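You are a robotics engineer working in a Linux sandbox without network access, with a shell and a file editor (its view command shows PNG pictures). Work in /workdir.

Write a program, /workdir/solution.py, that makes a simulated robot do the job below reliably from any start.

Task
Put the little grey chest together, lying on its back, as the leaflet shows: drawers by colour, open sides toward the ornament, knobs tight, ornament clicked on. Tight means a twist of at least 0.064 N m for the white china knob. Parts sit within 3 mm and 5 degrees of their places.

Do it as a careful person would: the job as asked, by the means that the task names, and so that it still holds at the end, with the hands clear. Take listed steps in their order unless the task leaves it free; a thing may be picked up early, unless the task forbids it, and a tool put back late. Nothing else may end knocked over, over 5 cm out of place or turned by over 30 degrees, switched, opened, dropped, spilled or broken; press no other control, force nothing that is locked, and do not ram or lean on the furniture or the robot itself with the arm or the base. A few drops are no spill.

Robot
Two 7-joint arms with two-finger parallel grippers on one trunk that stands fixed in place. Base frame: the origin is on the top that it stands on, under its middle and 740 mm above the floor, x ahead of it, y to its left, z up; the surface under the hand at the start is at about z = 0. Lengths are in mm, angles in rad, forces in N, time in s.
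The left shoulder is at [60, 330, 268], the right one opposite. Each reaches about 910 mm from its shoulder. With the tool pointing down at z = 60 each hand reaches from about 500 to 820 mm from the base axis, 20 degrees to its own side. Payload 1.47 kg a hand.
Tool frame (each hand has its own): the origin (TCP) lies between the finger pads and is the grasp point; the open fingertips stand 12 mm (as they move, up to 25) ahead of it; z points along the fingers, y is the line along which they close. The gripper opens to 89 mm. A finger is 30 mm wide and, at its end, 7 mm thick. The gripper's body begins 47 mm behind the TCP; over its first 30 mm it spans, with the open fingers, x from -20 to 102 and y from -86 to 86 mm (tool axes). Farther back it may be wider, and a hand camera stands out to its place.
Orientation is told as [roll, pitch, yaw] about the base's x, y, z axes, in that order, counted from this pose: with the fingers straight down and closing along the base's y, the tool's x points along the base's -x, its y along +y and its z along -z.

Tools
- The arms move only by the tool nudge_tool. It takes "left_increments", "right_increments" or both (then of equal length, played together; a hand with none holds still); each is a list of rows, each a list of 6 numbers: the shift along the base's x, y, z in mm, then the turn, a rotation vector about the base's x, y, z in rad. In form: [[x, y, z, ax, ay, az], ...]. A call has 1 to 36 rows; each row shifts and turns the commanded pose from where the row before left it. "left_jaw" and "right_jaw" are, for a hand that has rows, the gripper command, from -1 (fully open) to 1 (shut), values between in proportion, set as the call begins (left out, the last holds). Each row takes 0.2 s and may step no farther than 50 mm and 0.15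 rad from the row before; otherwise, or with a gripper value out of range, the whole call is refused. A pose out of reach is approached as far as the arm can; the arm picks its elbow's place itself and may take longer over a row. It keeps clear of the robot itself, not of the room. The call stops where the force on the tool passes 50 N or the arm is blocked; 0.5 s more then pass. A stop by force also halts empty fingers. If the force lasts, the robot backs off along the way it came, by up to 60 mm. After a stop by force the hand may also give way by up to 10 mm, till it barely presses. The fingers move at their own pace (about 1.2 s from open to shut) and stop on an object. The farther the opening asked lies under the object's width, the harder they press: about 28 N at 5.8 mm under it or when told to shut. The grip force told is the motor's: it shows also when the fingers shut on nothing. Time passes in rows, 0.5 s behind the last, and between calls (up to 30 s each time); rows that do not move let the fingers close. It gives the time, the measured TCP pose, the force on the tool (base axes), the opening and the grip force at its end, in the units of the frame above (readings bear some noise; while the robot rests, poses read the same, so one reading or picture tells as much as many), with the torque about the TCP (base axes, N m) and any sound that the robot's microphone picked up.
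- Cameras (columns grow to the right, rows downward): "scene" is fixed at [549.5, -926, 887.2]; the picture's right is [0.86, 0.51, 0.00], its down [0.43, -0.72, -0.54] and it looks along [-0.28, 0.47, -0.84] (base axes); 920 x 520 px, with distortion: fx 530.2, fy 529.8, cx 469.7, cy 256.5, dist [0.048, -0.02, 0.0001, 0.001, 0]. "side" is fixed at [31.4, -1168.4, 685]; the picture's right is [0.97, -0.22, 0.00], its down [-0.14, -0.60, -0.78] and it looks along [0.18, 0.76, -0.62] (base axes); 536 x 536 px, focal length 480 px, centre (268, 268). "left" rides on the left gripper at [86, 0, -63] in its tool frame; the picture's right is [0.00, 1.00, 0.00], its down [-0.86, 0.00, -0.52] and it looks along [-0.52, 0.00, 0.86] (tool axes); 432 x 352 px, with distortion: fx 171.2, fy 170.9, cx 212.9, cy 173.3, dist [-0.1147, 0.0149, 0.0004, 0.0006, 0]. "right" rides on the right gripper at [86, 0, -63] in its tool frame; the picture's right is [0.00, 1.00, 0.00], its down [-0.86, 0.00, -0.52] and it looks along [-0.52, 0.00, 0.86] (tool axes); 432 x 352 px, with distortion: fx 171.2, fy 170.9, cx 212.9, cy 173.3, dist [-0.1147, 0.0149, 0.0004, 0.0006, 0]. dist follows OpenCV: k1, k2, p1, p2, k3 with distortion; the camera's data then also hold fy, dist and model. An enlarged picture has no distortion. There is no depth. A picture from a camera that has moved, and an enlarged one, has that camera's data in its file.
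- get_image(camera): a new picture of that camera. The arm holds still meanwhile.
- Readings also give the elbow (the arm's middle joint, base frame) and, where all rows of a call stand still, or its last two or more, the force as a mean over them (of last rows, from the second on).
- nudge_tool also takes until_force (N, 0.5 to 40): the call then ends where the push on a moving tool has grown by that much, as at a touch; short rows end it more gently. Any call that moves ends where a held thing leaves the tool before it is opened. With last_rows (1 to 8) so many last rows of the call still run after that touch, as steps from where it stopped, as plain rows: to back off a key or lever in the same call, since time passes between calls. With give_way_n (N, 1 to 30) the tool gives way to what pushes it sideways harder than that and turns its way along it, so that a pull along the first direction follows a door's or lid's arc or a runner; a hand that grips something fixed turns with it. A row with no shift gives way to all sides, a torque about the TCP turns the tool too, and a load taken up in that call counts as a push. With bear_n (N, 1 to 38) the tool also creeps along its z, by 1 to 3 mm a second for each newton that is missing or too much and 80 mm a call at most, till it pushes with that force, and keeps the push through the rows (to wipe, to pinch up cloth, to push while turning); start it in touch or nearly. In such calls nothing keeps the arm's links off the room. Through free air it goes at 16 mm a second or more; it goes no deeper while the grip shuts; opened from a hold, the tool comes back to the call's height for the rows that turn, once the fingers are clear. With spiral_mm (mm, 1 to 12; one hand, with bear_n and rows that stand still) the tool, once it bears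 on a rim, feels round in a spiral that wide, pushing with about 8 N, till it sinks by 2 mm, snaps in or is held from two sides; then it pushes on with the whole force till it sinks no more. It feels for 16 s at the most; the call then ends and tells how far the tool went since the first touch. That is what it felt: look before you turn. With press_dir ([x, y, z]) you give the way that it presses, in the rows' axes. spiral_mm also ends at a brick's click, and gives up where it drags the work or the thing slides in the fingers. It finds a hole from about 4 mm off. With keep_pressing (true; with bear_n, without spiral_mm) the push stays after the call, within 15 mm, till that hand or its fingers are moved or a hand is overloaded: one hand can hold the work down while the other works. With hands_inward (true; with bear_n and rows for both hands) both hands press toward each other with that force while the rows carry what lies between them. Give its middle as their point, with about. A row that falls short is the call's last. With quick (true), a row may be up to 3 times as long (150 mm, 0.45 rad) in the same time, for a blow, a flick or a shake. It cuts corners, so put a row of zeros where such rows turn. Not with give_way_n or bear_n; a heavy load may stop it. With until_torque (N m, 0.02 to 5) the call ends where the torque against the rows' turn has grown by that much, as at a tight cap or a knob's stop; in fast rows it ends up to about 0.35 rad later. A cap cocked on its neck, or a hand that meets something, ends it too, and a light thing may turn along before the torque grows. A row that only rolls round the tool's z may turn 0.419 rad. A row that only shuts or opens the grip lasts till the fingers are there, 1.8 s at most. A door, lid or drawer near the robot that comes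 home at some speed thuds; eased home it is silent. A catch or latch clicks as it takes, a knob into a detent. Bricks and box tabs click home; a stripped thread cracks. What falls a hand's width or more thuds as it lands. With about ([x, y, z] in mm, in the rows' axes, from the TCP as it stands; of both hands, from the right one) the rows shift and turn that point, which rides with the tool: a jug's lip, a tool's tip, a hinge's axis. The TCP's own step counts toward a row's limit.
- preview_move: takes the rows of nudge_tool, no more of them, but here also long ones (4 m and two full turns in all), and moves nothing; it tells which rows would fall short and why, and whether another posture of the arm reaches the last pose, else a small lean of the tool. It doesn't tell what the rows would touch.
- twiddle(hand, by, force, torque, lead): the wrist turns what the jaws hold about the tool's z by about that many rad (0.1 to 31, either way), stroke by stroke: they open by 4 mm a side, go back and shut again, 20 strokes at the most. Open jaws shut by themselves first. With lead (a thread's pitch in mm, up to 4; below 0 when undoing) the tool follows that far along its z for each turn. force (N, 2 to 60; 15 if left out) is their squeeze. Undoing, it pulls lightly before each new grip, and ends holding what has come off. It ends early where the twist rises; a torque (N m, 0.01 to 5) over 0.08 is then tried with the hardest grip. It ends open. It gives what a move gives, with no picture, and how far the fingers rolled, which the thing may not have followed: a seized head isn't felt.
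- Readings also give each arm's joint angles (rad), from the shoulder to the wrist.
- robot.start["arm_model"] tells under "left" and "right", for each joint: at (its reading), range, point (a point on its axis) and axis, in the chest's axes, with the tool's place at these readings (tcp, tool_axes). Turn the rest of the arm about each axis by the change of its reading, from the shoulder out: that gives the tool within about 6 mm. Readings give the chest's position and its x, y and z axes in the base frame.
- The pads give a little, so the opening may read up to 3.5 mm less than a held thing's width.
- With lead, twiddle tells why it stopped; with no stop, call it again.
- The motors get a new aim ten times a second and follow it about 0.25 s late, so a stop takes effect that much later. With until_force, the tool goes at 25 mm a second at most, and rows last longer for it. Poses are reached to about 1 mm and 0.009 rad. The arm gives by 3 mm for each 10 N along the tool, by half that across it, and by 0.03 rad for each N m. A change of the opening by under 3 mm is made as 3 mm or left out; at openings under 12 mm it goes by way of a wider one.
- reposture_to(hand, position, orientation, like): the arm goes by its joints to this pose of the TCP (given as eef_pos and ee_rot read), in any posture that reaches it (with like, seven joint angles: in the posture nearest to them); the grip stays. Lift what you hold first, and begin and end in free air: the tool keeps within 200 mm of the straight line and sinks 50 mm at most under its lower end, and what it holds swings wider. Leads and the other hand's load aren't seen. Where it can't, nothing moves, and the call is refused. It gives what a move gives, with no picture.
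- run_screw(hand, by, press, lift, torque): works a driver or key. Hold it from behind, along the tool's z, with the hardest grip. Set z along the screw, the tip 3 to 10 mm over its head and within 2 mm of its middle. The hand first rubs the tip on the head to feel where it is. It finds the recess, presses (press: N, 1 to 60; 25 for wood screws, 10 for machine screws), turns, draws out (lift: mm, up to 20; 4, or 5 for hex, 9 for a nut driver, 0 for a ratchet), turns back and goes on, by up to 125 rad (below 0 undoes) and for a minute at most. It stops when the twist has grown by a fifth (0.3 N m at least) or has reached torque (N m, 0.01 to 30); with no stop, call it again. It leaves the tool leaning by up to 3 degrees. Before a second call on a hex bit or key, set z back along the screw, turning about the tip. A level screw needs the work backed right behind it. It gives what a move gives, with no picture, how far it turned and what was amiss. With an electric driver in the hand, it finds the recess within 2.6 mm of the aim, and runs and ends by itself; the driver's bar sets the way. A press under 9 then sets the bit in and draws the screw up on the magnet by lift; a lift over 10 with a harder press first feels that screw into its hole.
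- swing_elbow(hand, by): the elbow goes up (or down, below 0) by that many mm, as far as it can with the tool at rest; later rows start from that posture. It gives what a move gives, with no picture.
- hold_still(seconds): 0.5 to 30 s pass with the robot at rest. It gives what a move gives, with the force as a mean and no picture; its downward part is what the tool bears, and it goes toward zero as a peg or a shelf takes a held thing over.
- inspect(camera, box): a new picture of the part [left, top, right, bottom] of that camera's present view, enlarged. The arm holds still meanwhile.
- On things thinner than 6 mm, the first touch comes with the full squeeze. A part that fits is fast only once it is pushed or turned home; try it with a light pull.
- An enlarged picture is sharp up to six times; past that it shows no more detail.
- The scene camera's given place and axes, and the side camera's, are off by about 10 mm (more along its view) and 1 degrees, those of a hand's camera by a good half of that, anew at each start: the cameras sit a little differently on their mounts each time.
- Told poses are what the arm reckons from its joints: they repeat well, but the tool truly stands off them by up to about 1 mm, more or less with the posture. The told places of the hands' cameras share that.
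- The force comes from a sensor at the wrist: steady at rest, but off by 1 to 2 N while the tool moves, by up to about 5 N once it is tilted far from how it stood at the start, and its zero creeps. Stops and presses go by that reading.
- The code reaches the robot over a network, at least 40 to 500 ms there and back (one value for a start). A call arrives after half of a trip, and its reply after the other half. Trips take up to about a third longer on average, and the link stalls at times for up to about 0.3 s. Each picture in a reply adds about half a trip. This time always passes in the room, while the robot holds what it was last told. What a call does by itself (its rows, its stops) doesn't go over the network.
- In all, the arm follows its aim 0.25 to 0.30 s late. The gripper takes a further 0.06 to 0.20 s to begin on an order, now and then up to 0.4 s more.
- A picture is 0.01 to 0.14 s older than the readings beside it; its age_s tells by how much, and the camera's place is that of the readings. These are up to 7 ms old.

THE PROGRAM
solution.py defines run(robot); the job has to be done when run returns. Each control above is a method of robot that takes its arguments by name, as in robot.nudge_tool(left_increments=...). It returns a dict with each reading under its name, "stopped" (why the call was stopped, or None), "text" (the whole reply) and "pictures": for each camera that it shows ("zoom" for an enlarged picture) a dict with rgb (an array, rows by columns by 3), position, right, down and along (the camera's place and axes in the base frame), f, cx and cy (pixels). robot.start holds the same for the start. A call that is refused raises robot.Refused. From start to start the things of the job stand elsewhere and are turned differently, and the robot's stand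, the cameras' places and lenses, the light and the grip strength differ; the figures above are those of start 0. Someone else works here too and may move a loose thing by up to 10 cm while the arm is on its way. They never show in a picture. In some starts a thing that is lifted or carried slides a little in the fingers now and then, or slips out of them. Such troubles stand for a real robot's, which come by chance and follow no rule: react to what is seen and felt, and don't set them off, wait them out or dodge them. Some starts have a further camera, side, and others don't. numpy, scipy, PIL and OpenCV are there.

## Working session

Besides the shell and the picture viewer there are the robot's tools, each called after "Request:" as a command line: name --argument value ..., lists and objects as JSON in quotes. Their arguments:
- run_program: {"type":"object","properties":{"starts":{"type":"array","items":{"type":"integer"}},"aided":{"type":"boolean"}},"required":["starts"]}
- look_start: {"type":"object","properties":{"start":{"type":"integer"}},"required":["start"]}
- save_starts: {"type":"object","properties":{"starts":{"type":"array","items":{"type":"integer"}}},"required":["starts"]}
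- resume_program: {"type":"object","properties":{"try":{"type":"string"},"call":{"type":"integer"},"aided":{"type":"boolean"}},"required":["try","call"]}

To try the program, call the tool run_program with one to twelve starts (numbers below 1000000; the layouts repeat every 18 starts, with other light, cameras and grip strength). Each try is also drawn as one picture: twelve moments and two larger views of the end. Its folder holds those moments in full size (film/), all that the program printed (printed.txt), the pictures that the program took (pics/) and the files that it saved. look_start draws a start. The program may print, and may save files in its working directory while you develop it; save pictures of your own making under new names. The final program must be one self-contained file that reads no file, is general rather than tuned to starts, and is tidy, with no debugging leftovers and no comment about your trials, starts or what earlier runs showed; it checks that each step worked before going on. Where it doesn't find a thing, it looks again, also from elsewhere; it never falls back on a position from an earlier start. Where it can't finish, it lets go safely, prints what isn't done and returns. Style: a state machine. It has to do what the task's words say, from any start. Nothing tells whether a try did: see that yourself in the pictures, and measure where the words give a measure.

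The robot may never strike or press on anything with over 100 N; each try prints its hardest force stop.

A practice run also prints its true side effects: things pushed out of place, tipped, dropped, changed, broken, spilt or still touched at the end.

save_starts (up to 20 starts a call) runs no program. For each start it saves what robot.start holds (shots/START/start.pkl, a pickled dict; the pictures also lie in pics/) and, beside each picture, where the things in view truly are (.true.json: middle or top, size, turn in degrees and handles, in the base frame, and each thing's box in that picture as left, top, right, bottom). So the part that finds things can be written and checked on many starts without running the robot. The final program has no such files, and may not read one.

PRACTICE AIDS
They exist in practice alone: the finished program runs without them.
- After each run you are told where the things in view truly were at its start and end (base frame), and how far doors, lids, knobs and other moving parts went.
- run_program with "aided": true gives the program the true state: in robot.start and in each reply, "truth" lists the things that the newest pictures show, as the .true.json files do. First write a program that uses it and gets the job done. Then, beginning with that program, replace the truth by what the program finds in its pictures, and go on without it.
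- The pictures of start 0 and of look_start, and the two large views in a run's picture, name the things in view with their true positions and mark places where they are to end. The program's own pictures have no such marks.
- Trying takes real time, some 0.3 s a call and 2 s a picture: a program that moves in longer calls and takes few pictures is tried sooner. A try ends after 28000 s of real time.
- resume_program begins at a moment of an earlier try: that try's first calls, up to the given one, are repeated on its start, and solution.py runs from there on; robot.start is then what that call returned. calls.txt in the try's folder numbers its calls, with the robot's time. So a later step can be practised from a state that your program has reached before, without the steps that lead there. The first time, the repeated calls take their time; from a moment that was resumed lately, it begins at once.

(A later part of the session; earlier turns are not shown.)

View /workdir/v/a.png

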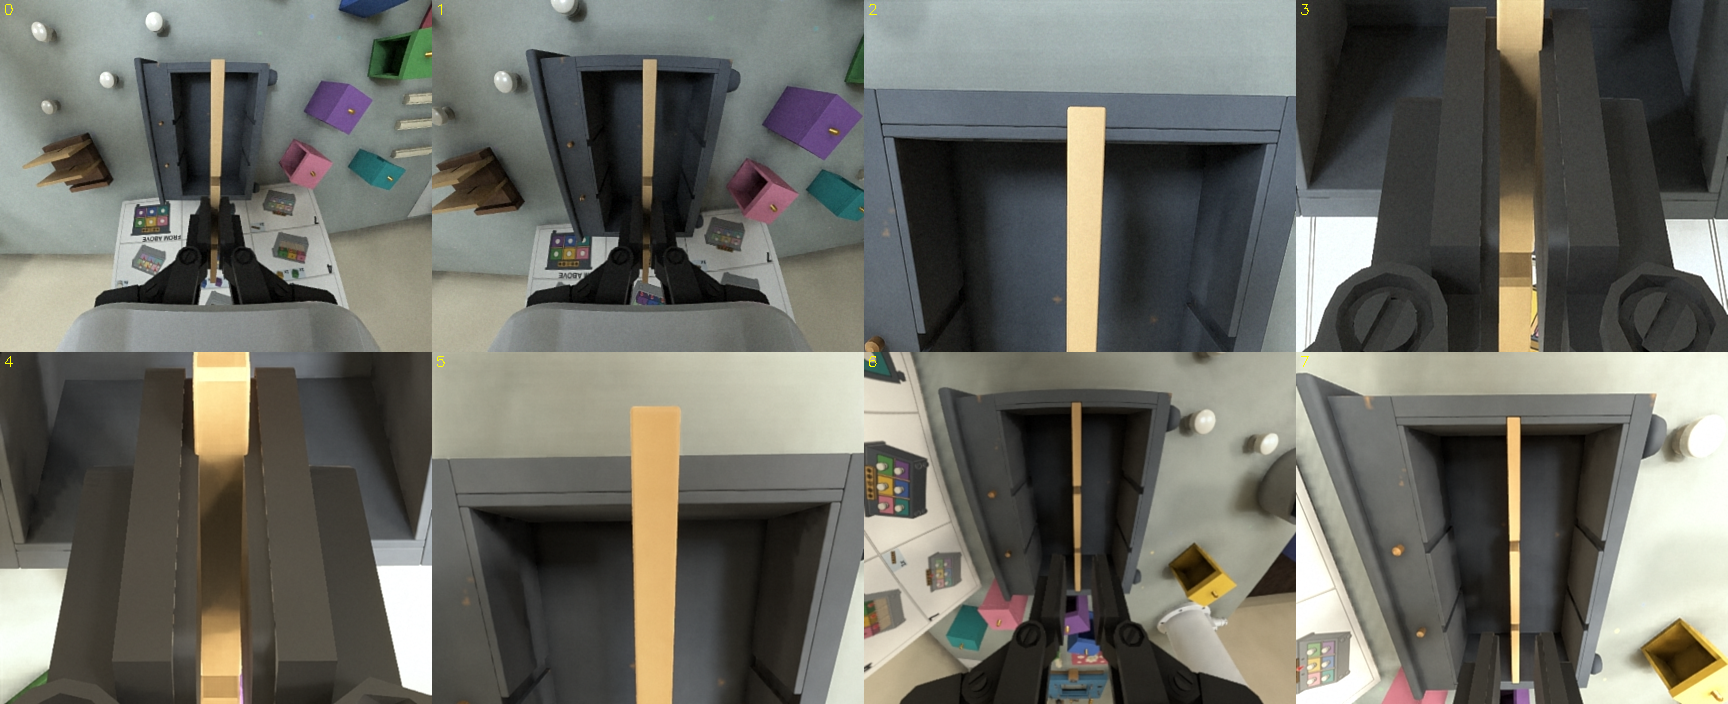

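```bash
cd /workdir && ls && wc -l src/* dev/*.py && cat src/00_head.py src/10_geom.py src/15_shapes.py
```

```text
dev
pics
runs
shots
solution.py
src
start0
v
    14 src/00_head.py
    70 src/10_geom.py
   129 src/15_shapes.py
   180 src/20_arm.py
   116 src/25_room.py
    57 src/30_view.py
    96 src/32_find.py
   181 src/35_fit.py
    85 src/40_bench.py
   108 src/50_plan.py
   394 src/60_job.py
    48 dev/base.py
    11 dev/build.py
    19 dev/calls.py
    31 dev/col.py
     7 dev/dump.py
    35 dev/kin.py
    22 dev/leaf.py
  1430 dev/lib.py
    25 dev/load.py
    91 dev/meas.py
    13 dev/mont.py
    27 dev/p1.py
    19 dev/p2.py
    25 dev/t10.py
    15 dev/t11.py
    20 dev/t12.py
    13 dev/t2.py
    50 dev/t3.py
    19 dev/t4.py
    36 dev/t5.py
    12 dev/t6.py
    14 dev/t7.py
    16 dev/t8.py
    14 dev/t9.py
     8 dev/tile.py
     9 dev/tr.py
    28 dev/util.py
    28 dev/wrap.py
  3515 total
"""Puts the little grey chest together as its leaflet shows.

Lengths are in mm, angles in rad, forces in N; poses are 4 x 4 matrices in the base frame.
"""

import itertools
import math
from dataclasses import dataclass, field
from enum import Enum, auto

import cv2
import numpy as np
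from scipy import ndimage
from scipy.spatial.transform import Rotation


# ---------------------------------------------------------------- geometry

X, Y, Z = np.eye(3)


def turn(vector):
    """The rotation matrix of a rotation vector."""
    return cv2.Rodrigues(np.asarray(vector, float))[0]


def turn_of(matrix):
    """The rotation vector of a rotation matrix."""
    return Rotation.from_matrix(matrix).as_rotvec()


def frame(place=(0, 0, 0), rotation=None):
    pose = np.eye(4)
    pose[:3, 3] = place
    if rotation is not None:
        pose[:3, :3] = rotation
    return pose


def flat(x, y, z, yaw):
    """A level pose."""
    return frame((x, y, z), turn(Z * yaw))


def inverse(pose):
    return frame(-pose[:3, :3].T @ pose[:3, 3], pose[:3, :3].T)


def put(pose, points):
    return np.asarray(points, float) @ pose[:3, :3].T + pose[:3, 3]


def shifted(pose, by):
    return frame(pose[:3, 3] + by, pose[:3, :3])


def yaw_of(pose):
    return math.atan2(pose[1, 0], pose[0, 0])


def wrap(angle):
    return (angle + math.pi) % math.tau - math.pi


def norm(vector):
    return float(np.linalg.norm(vector))


def heading(angle):
    return np.array([math.cos(angle), math.sin(angle), 0.0])


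def pointing_down(place, camera_side, lean=0.0):
    """A tool pose; a positive lean tips the hand's body toward its camera's side."""
    return frame(place, turn(Z * camera_side) @ turn(Y * lean) @ np.diag([1.0, -1.0, -1.0]))


def difference(goal, pose):
    """The shift and the turn, in base axes, that take a pose to a goal."""
    return np.r_[goal[:3, 3] - pose[:3, 3], turn_of(goal[:3, :3] @ pose[:3, :3].T)]


def unit(vectors):
    return vectors / np.maximum(np.linalg.norm(vectors, axis=-1, keepdims=True), 1e-9)


# ---------------------------------------------------------------- the parts and the leaflet's plan

@dataclass
class Shape:
    """A part's form, with its origin under its middle as it stands in the finished chest."""
    boxes: list                                   # (low, high) corners of its solid pieces
    lines: list = field(default_factory=list)     # the ends of its straight edges
    rounds: list = field(default_factory=list)    # points on its convex, round pieces

    def __post_init__(self):
        self.boxes = np.array(self.boxes, float)
        self.lines = np.array(self.lines, float).reshape(-1, 2, 3)
        self.low, self.high = self.boxes[:, 0].min(axis=0), self.boxes[:, 1].max(axis=0)
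        self.middle = (self.low + self.high) / 2
        self.corners = np.array(list(itertools.product(*zip(self.low, self.high))))


def chain(*points):
    return list(zip(points, points[1:]))


def mirrored(lines, axis=0):
    return lines + [np.array(line, float) * (1 - 2 * np.eye(3)[axis]) for line in lines]


def prism(outline, half):
    """The edges of a board with this (x, z) outline, which is mirrored in x."""
    face = chain(*[(x, half, z) for x, z in outline])
    return mirrored(mirrored(face, 1) + [((x, -half, z), (x, half, z)) for x, z in outline if x])


def lathe(profile, x=0.0, y=0.0):
    angles = np.arange(72) * math.tau / 72
    return np.array([(x + radius * math.cos(a), y + radius * math.sin(a), z) for z, radius in profile for a in angles])


RIM, FLOOR, FRONT = 71.0, 5.0, 75.0
PEGS = (32.0, 70.5)
CHEST = Shape(
    boxes=[((-104, -66, 0), (104, 86, FLOOR)), ((-104, -66, 0), (104, -53, RIM)), ((-104, 53, 0), (104, 86, RIM)),
           ((-104, -66, 0), (-93, 86, RIM)), ((93, -66, 0), (104, 86, RIM)), ((-111, 86, 0), (111, 94, 78))],
    lines=mirrored(
        mirrored(chain((0, 53, RIM), (28.5, 53, RIM), (28.5, 53, FLOOR))
                 + chain((35.5, 53, FLOOR), (35.5, 53, RIM), (93, 53, RIM), (93, 3.5, RIM), (93, 3.5, FLOOR)), 1)
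        + chain((0, -66, RIM), (104, -66, RIM), (104, 86, RIM))
        + chain((104, -66, RIM), (104, -66, 0), (104, 86, 0))),
    rounds=[lathe([(RIM, 2.5), (76.6, 2.5), (78, 1.1)], side * PEGS[0], PEGS[1]) for side in (-1, 1)])
LONG_DIVIDER = Shape(
    boxes=[((-95.25, -3, 0), (95.25, 3, 33)), ((-28.5, -3, 0), (28.5, 3, 66)),
           ((-95.25, -3, 0), (-35.5, 3, 66)), ((35.5, -3, 0), (95.25, 3, 66))],
    lines=prism([(0, 0), (95.25, 0), (95.25, 66), (35.5, 66), (35.5, 33), (28.5, 33), (28.5, 66), (0, 66)], 3))
SHORT_DIVIDER = Shape(
    boxes=[((-55.25, -3, 33), (55.25, 3, 66)), ((-55.25, -3, 0), (-3.5, 3, 66)), ((3.5, -3, 0), (55.25, 3, 66))],
    lines=prism([(0, 33), (3.5, 33), (3.5, 0), (55.25, 0), (55.25, 66), (0, 66)], 3))
DRAWER = Shape(
    boxes=[((-28.25, -24.25, 62), (28.25, 24.25, 70)), ((-28.25, -24.25, 0), (28.25, 21.25, 62))],
    lines=mirrored(
        chain((0, -24.25, 70), (28.25, -24.25, 70), (28.25, 24.25, 70), (0, 24.25, 70))
        + chain((28.25, 24.25, 70), (28.25, 24.25, 62), (0, 24.25, 62))
        + chain((28.25, -24.25, 70), (28.25, -24.25, 0), (28.25, 21.25, 0), (0, 21.25, 0))
        + chain((28.25, 21.25, 0), (28.25, 21.25, 62)) + chain((0, -24.25, 0), (28.25, -24.25, 0))
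        + chain((0, 21.25, 4), (24.25, 21.25, 4), (24.25, 21.25, 62))),
    rounds=[lathe([(70, 3), (78, 3), (79, 2)])])
KNOB = Shape(
    boxes=[((-12, -12, 0), (12, 12, 25))],
    rounds=[lathe([(13.3, 11.85), (21.6, 11.85), (23.9, 10), (25, 4)]), lathe([(0, 9.45), (4, 9.45)])])
ORNAMENT = Shape(
    boxes=[((-49.75, -10.7, 0), (49.75, 10.7, 11))],
    lines=prism([(0, 0), (49.75, 0), (49.75, 11), (0, 11)], 10.7))

# A colour is its (red over green, blue over green) logarithm, taken against the table's.
COLOURS = {"pink": (0.47, 0.19), "purple": (0.37, 0.53), "blue": (-0.32, 0.53), "teal": (-0.82, 0.04),
           "green": (-0.43, -0.50), "yellow": (0.20, -0.83), "wood": (0.27, -0.40), "gold": (0.22, -0.58)}


def joined(pieces):
    """One shape made of (shape, pose) pieces that stand square to each other."""
    return Shape(boxes=[np.sort(put(pose, box), axis=0) for shape, pose in pieces for box in shape.boxes],
                 lines=[put(pose, line) for shape, pose in pieces for line in shape.lines])


@dataclass(eq=False)
class Kind:
    """How parts of one kind stand, are held and go into the chest."""
    shape: Shape
    width: float        # between the pads
    opening: float      # of the fingers, to take it
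    tips: float         # the height of the fingertips on it
    sides: tuple        # the directions in which the hand's camera may stand from it
    twins: tuple        # the turns about its z that leave it the same
    stands: float       # the height of its foot before it is taken
    entry: float        # the height of its foot where it first meets its seat
    hover: float        # the gap above that from which the seat is sighted
    floor: float        # how low the fingertips may go over the chest
    sights: tuple       # (x, radius) of the places round its foot that are looked at enlarged


ENDS, FACES, ALL_ROUND = (0, math.pi), (math.pi / 2, -math.pi / 2), tuple(np.arange(12) * math.tau / 12)
LONG_DIVIDERS = Kind(LONG_DIVIDER, 6, 24, 50, ENDS, ENDS, 8, RIM, 6, RIM + 1.5, ((75, 45), (-75, 45)))
SHORT_DIVIDERS = Kind(SHORT_DIVIDER, 6, 24, 50, ENDS, ENDS, 8, RIM, 6, RIM + 1.5, ((45, 40), (-45, 40)))
DRAWERS = Kind(DRAWER, 56.5, 72, 56, FACES, (0,), 0, RIM, 8, FRONT + 1.5, ((0, 65),))
KNOBS = Kind(KNOB, 24, 40, 11, ALL_ROUND, ALL_ROUND, 0, FRONT + 9, 17, FRONT + 2, ((0, 42),))
ORNAMENTS = Kind(ORNAMENT, 21.5, 38, 4, ENDS, ENDS, 0, 78, 8, 79, ((0, 62),))


@dataclass(eq=False)
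class Part:
    name: str
    kind: Kind
    colour: str
    seat: np.ndarray            # its place in the chest's frame, whose y points to the ornament
    pose: np.ndarray = None     # where it was last seen
    seated: bool = False
    done: bool = False
    setbacks: int = 0


def leaflet():
    """The parts, in the order of the leaflet's steps."""
    cells = {"green": (64, 28), "yellow": (0, 28), "pink": (-64, 28),
             "purple": (64, -28), "blue": (0, -28), "teal": (-64, -28)}
    return ([Part("long divider", LONG_DIVIDERS, "wood", flat(0, 0, FLOOR, 0))]
            + [Part(f"{side} short divider", SHORT_DIVIDERS, "wood", flat(x, 0, FLOOR, math.pi / 2))
               for side, x in (("right", 32), ("left", -32))]
            + [Part(f"{colour} drawer", DRAWERS, colour, flat(*at, FLOOR, 0)) for colour, at in cells.items()]
            + [Part(f"{colour} drawer's knob", KNOBS, "white", flat(*at, FRONT, 0)) for colour, at in cells.items()]
            + [Part("ornament", ORNAMENTS, "gold", flat(0, PEGS[1], RIM, 0))])
```

```bash
cd /workdir && cat src/20_arm.py src/25_room.py
```

```text
# ---------------------------------------------------------------- the arms

class Setback(Exception):
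    """A step did not work out; the message tells what was seen or felt."""


class Blocked(Setback):
    """An arm did not get where it was sent."""


class Lost(Setback):
    """A part is not where it was thought to be."""


def fingertips_ahead(width):
    """How far the fingertips stand ahead of the TCP; the fingers swing on 55 mm links."""
    return math.sqrt(55 ** 2 - (width / 2 - 8.9) ** 2) - 29.44


def hand_balls(width):
    """Balls (x, y, z, radius) in the tool frame that fill the hand and its camera."""
    tip, half = fingertips_ahead(width), width / 2
    balls = [(86, 0, -69, 22), (62, 0, -98, 16), (0, 0, -78, 34), (0, 0, -115, 50), (0, 0, -170, 48)]
    for side in (-1, 1):
        for x in (-11.5, 0, 11.5):
            balls += [(x, side * (half + 3.5), tip - back, 3.5) for back in (3.5, 10)]
            balls += [(x * 0.8, side * (half + 5.5), tip - back, 5.5) for back in (19, 28)]
        balls += [(x, side * (half + 9), tip - 42, 10) for x in (-6, 6)]
        balls += [(0, side * (half + 14), tip - 58, 17), (0, side * (half / 2 + 42), -68, 21)]
    return np.array(balls)


def carried(pose, balls):
    return np.c_[put(pose, balls[:, :3]), balls[:, 3]]


def between(start, end, count, radius):
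    return np.c_[np.linspace(start, end, count), np.full(count, radius)]


class Arm:
    """One arm: its readings, its kinematics and its plain moves."""

    # The forearm's roll picks the posture; rolled over, the hand gets close to its own base.
    ROLLS = (0.0, 0.3, -0.3, 2.65, -2.65, 0.9, -0.9, 1.6, -1.6)

    def __init__(self, robot, name):
        self.robot, self.name, self.reply = robot, name, robot.start
        model = robot.start["arm_model"][name]
        trunk = frame(robot.start["chest position"], np.array(robot.start["chest axes"]).T)
        self.rest = np.array(model["at"], float)
        self.low, self.high = np.array(model["range"], float).T
        self.points = put(trunk, model["point"])
        self.axes = np.array(model["axis"], float) @ trunk[:3, :3].T
        self.axes /= np.linalg.norm(self.axes, axis=1, keepdims=True)
        self.tool = trunk @ frame(model["tcp"], Rotation.from_matrix(np.array(model["tool_axes"]).T).as_matrix())
        self.base = self.points[0] * [1, 1, 0]
        self.side = np.sign(self.base[1])
        self.column = between(self.base + 20 * Z, self.points[0], 7, 52)
        self.mount = np.eye(4)      # how its camera truly sits against the told pose
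        self.view = None            # its camera's last whole picture
        self.load = None            # the part in its fingers
        self.held = None            # that part's pose in the tool frame
        self.gripped = 0.0          # the opening on that part
        self.way_in = None          # the Reach by which it came down to the bench

    def reading(self, what):
        return np.array(self.reply[f"{self.name}_{what}"], float)

    @property
    def pose(self):
        rotation = Rotation.from_euler("xyz", self.reading("ee_rot")).as_matrix()
        return frame(self.reading("eef_pos"), rotation * [-1, 1, -1])

    @property
    def joints(self):
        return self.reading("joint angles")

    @property
    def width(self):
        return float(self.reading("width"))

    def forward(self, joints):
        """The tool's pose and each joint's point and axis at these joint angles."""
        rotation, place, points, axes = np.eye(3), np.zeros(3), [], []
        for point, axis, angle in zip(self.points, self.axes, joints - self.rest):
            points.append(rotation @ point + place)
            axes.append(rotation @ axis)
            rotation = rotation @ turn(axis * angle)
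            place = points[-1] - rotation @ point
        return frame(place, rotation) @ self.tool, np.array(points), np.array(axes)

    def within_range(self, joints):
        return (joints > self.low + 0.03).all() and (joints < self.high - 0.03).all() and joints[3] > 0.35

    def solve(self, goal, roll, seed=None):
        """Joint angles for a tool pose with this roll of the forearm, or None."""
        fresh = seed is None
        if fresh:
            out = goal[:3, 3] - 150 * goal[:3, 2] - self.base
            bearing = math.atan2(out[1], out[0]) * self.axes[0, 2]
            swivel = -0.9 * np.sign(roll)
            rolled_over = (bearing - swivel, -0.4, swivel, 2.6, roll, -0.7, 0)
            seed = np.array(rolled_over if abs(roll) > 2 else (bearing, -0.1, 0, 2.0, roll, 1.0, 0), float)
            pose, _, axes = self.forward(seed)
            seed[6] += difference(goal, pose)[3:] @ axes[6]
        joints, free = np.array(seed), [0, 1, 2, 3, 5, 6]
        for _ in range(30):
            pose, points, axes = self.forward(joints)
            error = difference(goal, pose) * [1, 1, 1, 300, 300, 300]
            if norm(error) < 0.3:
                joints[[0, 2, 6]] = wrap(joints[[0, 2, 6]]) if fresh else joints[[0, 2, 6]]
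                return joints if self.within_range(joints) else None
            slope = np.hstack([np.cross(axes, pose[:3, 3] - points), axes * 300])[free]
            step = np.linalg.solve(slope @ slope.T + 25 * np.eye(6), slope @ error)
            joints[free] += step / max(1, 2 * abs(step).max())
        return None

    def links(self, joints):
        """Balls round the upper arm, the forearm and the wrist."""
        pose, points, _ = self.forward(joints)
        return np.vstack([between(points[1], points[2], 5, 70), between(points[3], points[4], 6, 65),
                          between(points[5], pose[:3, 3] - 235 * pose[:3, 2], 2, 52)])

    def body(self):
        """Balls round all of the arm as it stands, but for its camera."""
        return np.vstack([self.column, self.links(self.joints), carried(self.pose, hand_balls(self.width)[2:])])

    def call(self, control, **arguments):
        """Calls one of the robot's controls and makes sure that the fingers still have their load."""
        self.reply = getattr(self.robot, control)(**arguments)
        if self.load and self.width < self.gripped - 2.5:
            part, self.load = self.load, None
            part.pose = self.pose @ self.held
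            raise Lost(f"the {part.name} left the fingers")
        return self.reply

    def rows(self, rows, opening=None, **options):
        """Plays rows of increments; an opening in mm, if given, is set as they begin."""
        options[f"{self.name}_increments"] = np.asarray(rows, float).tolist()
        if opening is not None:
            options[f"{self.name}_jaw"] = float(np.clip(1 - opening / 44.4, -1, 1))
        return self.call("nudge_tool", **options)

    def step(self, change, pace=25.0, **options):
        """Shifts and turns the tool in even rows of at most `pace` mm; tells whether it went all the way."""
        count = math.ceil(max(norm(change[:3]) / pace, norm(change[3:]) / 0.12, 1))
        for first in range(0, count, 36):
            if self.rows([change / count] * min(count - first, 36), **options)["stopped"]:
                return False
        return True

    def move(self, goal, pace=25.0, **options):
        return self.step(difference(goal, self.pose), pace, **options)

    def go(self, goal, pace=25.0, **options):
        """A straight move that has to get there."""
        if not self.move(goal, pace, **options) or norm(difference(goal, self.pose) * [1, 1, 1, 99, 99, 99]) > 6:
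            raise Blocked(f"the {self.name} hand fell short: {self.reply['stopped'] or 'out of reach'}")

    def settle(self, goal, within, lever=30.0):
        """Works the tool onto a pose against the joints' friction, as seen from points `lever` mm round it."""
        for _ in range(8):
            error = difference(goal, self.pose)
            if math.hypot(*error[:2], error[2] / 2) + lever * norm(error[3:] * [0.5, 0.5, 1]) < within:
                return
            self.rows([0.8 * error, np.zeros(6)])

    def set_opening(self, opening):
        self.rows([np.zeros(6)], opening)

    def reposture(self, joints, goal=None):
        goal = self.forward(joints)[0] if goal is None else goal
        angles = Rotation.from_matrix(goal[:3, :3] * [-1, 1, -1]).as_euler("xyz")
        self.call("reposture_to", hand=self.name, position=goal[:3, 3].tolist(), orientation=angles.tolist(),
                  like=joints.tolist())
        if norm(goal[:3, 3] - self.pose[:3, 3]) > 10:
            raise Blocked(f"the {self.name} arm stopped on its way: {self.reply['stopped']}")


# ---------------------------------------------------------------- room to move

TRAVEL = 240.0      # the TCP's height for crossing the bench
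STAND_OFF = 85.0    # from this far back along the tool a thing is looked at and approached

# Boxes as (pose, low, high): the walls, and the foot, plate and pole of the robot's mast.
FIXTURES = [(np.eye(4), (650, -2000, 0), (900, 2000, 2000)), (np.eye(4), (-2000, 900, 0), (2000, 1200, 2000)),
            (np.eye(4), (-46, -46, 0), (46, 46, 85)), (np.eye(4), (-120, -31, 83), (66, 31, 106)),
            (frame((0, 0, 100), turn(Y * -0.2)), (-18, -18, 0), (18, 18, 900))]


def leaflet_gap(balls):
    """How far balls are from the strip along the wall where leaflets lean back on their stands."""
    return (np.maximum((470 - balls[:, 0]) * 0.87 + balls[:, 2] * 0.5, balls[:, 2] - 280) - balls[:, 3]).min()


def ball_gap(balls, others):
    apart = np.linalg.norm(balls[:, None, :3] - others[None, :, :3], axis=2)
    return (apart - balls[:, None, 3] - others[None, :, 3]).min()


@dataclass
class Reach:
    """An arm's way down to a pose: high above the bench, then just short of the pose, then at it."""
    arm: Arm
    joints: np.ndarray      # the posture at `high`
    high: np.ndarray
    near: np.ndarray
    goal: np.ndarray
    merit: float


class Room:
    """What one arm has to keep clear of: the fixtures, these (shape, pose) things and the other arm."""

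    def __init__(self, arm, other, other_joints, things):
        self.arm, self.bases = arm, (arm.base, other.base)
        self.other = np.vstack([other.column, other.links(other_joints),
                                carried(other.forward(other_joints)[0], hand_balls(89))])
        boxes = FIXTURES + [(pose, *box) for shape, pose in things for box in shape.boxes]
        self.frames = np.array([inverse(pose) for pose, _, _ in boxes])
        self.low, self.high = (np.array([box[k] for box in boxes], float)[:, None] for k in (1, 2))

    def gap(self, balls):
        local = balls[:, :3] @ self.frames[:, :3, :3].transpose(0, 2, 1) + self.frames[:, None, :3, 3]
        out = np.maximum(self.low - local, local - self.high)
        away = np.linalg.norm(np.maximum(out, 0), axis=2) + np.minimum(out.max(axis=2), 0)
        return min((away - balls[:, 3]).min(), ball_gap(balls, self.other))

    def hand_gap(self, hand):
        return min(self.gap(hand), ball_gap(hand, self.arm.column))

    def links_gap(self, joints, hand):
        links = self.arm.links(joints)
        return min(self.gap(links), (links[:, 2] - links[:, 3]).min(), ball_gap(hand, links[:5]) + 15)

    def overhead(self, pose):
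        """The pose brought up to the height for crossing, and out from the arms' bases and the mast."""
        place = pose[:3, 3] * [1, 1, 0]
        for base, least in ((self.bases[0], 210), (self.bases[1], 210), (np.zeros(3), 130)):
            place = base + unit(place - base) * max(norm(place - base), least)
        return frame(place + Z * max(pose[2, 3], TRAVEL), pose[:3, :3])

    def reach(self, goal, opening, beyond=(), least=2.0, rolls=Arm.ROLLS):
        """The way down to a pose and on through the poses `beyond` it, or None if there is none."""
        near = goal @ frame((0, 0, -STAND_OFF))
        high = self.overhead(near)
        poses = [high, frame((high + near)[:3, 3] / 2, goal[:3, :3]), near,
                 goal @ frame((0, 0, -55)), goal @ frame((0, 0, -25)), goal, *beyond]
        hands = [carried(pose, hand_balls(opening)) for pose in poses]
        if max(norm(pose[:3, 3] - 220 * pose[:3, 2] - self.arm.points[1]) for pose in poses) > 800:
            return None
        gap = self.hand_gap(np.vstack(hands))
        if gap < least or min((hand[:, 2] - hand[:, 3]).min() for hand in hands) < 0.5:
            return None
        for roll in rolls:
            postures = []
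            for pose, hand in zip(poses, hands):
                joints = self.arm.solve(pose, roll, postures[-1] if postures else None)
                if joints is None or self.links_gap(joints, hand) < 5:
                    break
                postures.append(joints)
            else:
                stretch = max(0.0, 1.1 - min(joints[3] for joints in postures))
                merit = min(gap, 22) + 0.4 * min(leaflet_gap(np.vstack(hands)), 15) - 5 * abs(roll) - 25 * stretch
                return Reach(self.arm, postures[0], high, near, goal, merit)
        return None

    def gaps(self, joints, balls):
        """In a posture for crossing: the gap to anything solid, and that to the leaflets' strip."""
        hand = carried(self.arm.forward(joints)[0], balls)
        lowest = (hand[:, 2] - hand[:, 3]).min()
        return np.array([min(self.hand_gap(hand), self.links_gap(joints, hand), lowest - 90), leaflet_gap(hand)])

    def drawn_in(self, joints):
        """A posture like this one with the hand higher and at an easy distance from its base."""
        pose = self.arm.forward(joints)[0]
        out = (pose[:3, 3] - self.arm.base) * [1, 1, 0]
        place = self.arm.base + unit(out) * np.clip(norm(out), 250, 330) + Z * 340
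        return self.arm.solve(frame(place, pose[:3, :3]), joints[4], joints)

    def ways(self, end, balls):
        """Lists of postures that take the arm, with these balls round its hand, safely to a posture."""
        start = self.arm.joints
        first, last = self.drawn_in(start), self.drawn_in(end)
        least = np.minimum(np.minimum(self.gaps(start, balls), self.gaps(end, balls)) - 8, 12)
        chance = np.random.default_rng(0)
        detours = ([(start + end) / 2 + chance.normal(0, 0.25 + k / 500, 7)] for k in range(300))
        for way in itertools.chain([[], [first], [last], [first, last]], detours):
            if all(joints is not None and self.arm.within_range(joints) for joints in way):
                postures = [joints for a, b in zip([start] + way, way + [end])
                            for joints in np.linspace(a, b, 2 + int(abs(b - a).max() / 0.12))]
                if all((self.gaps(joints, balls) > least).all() for joints in chance.permutation(postures)):
                    yield way + [end]
```

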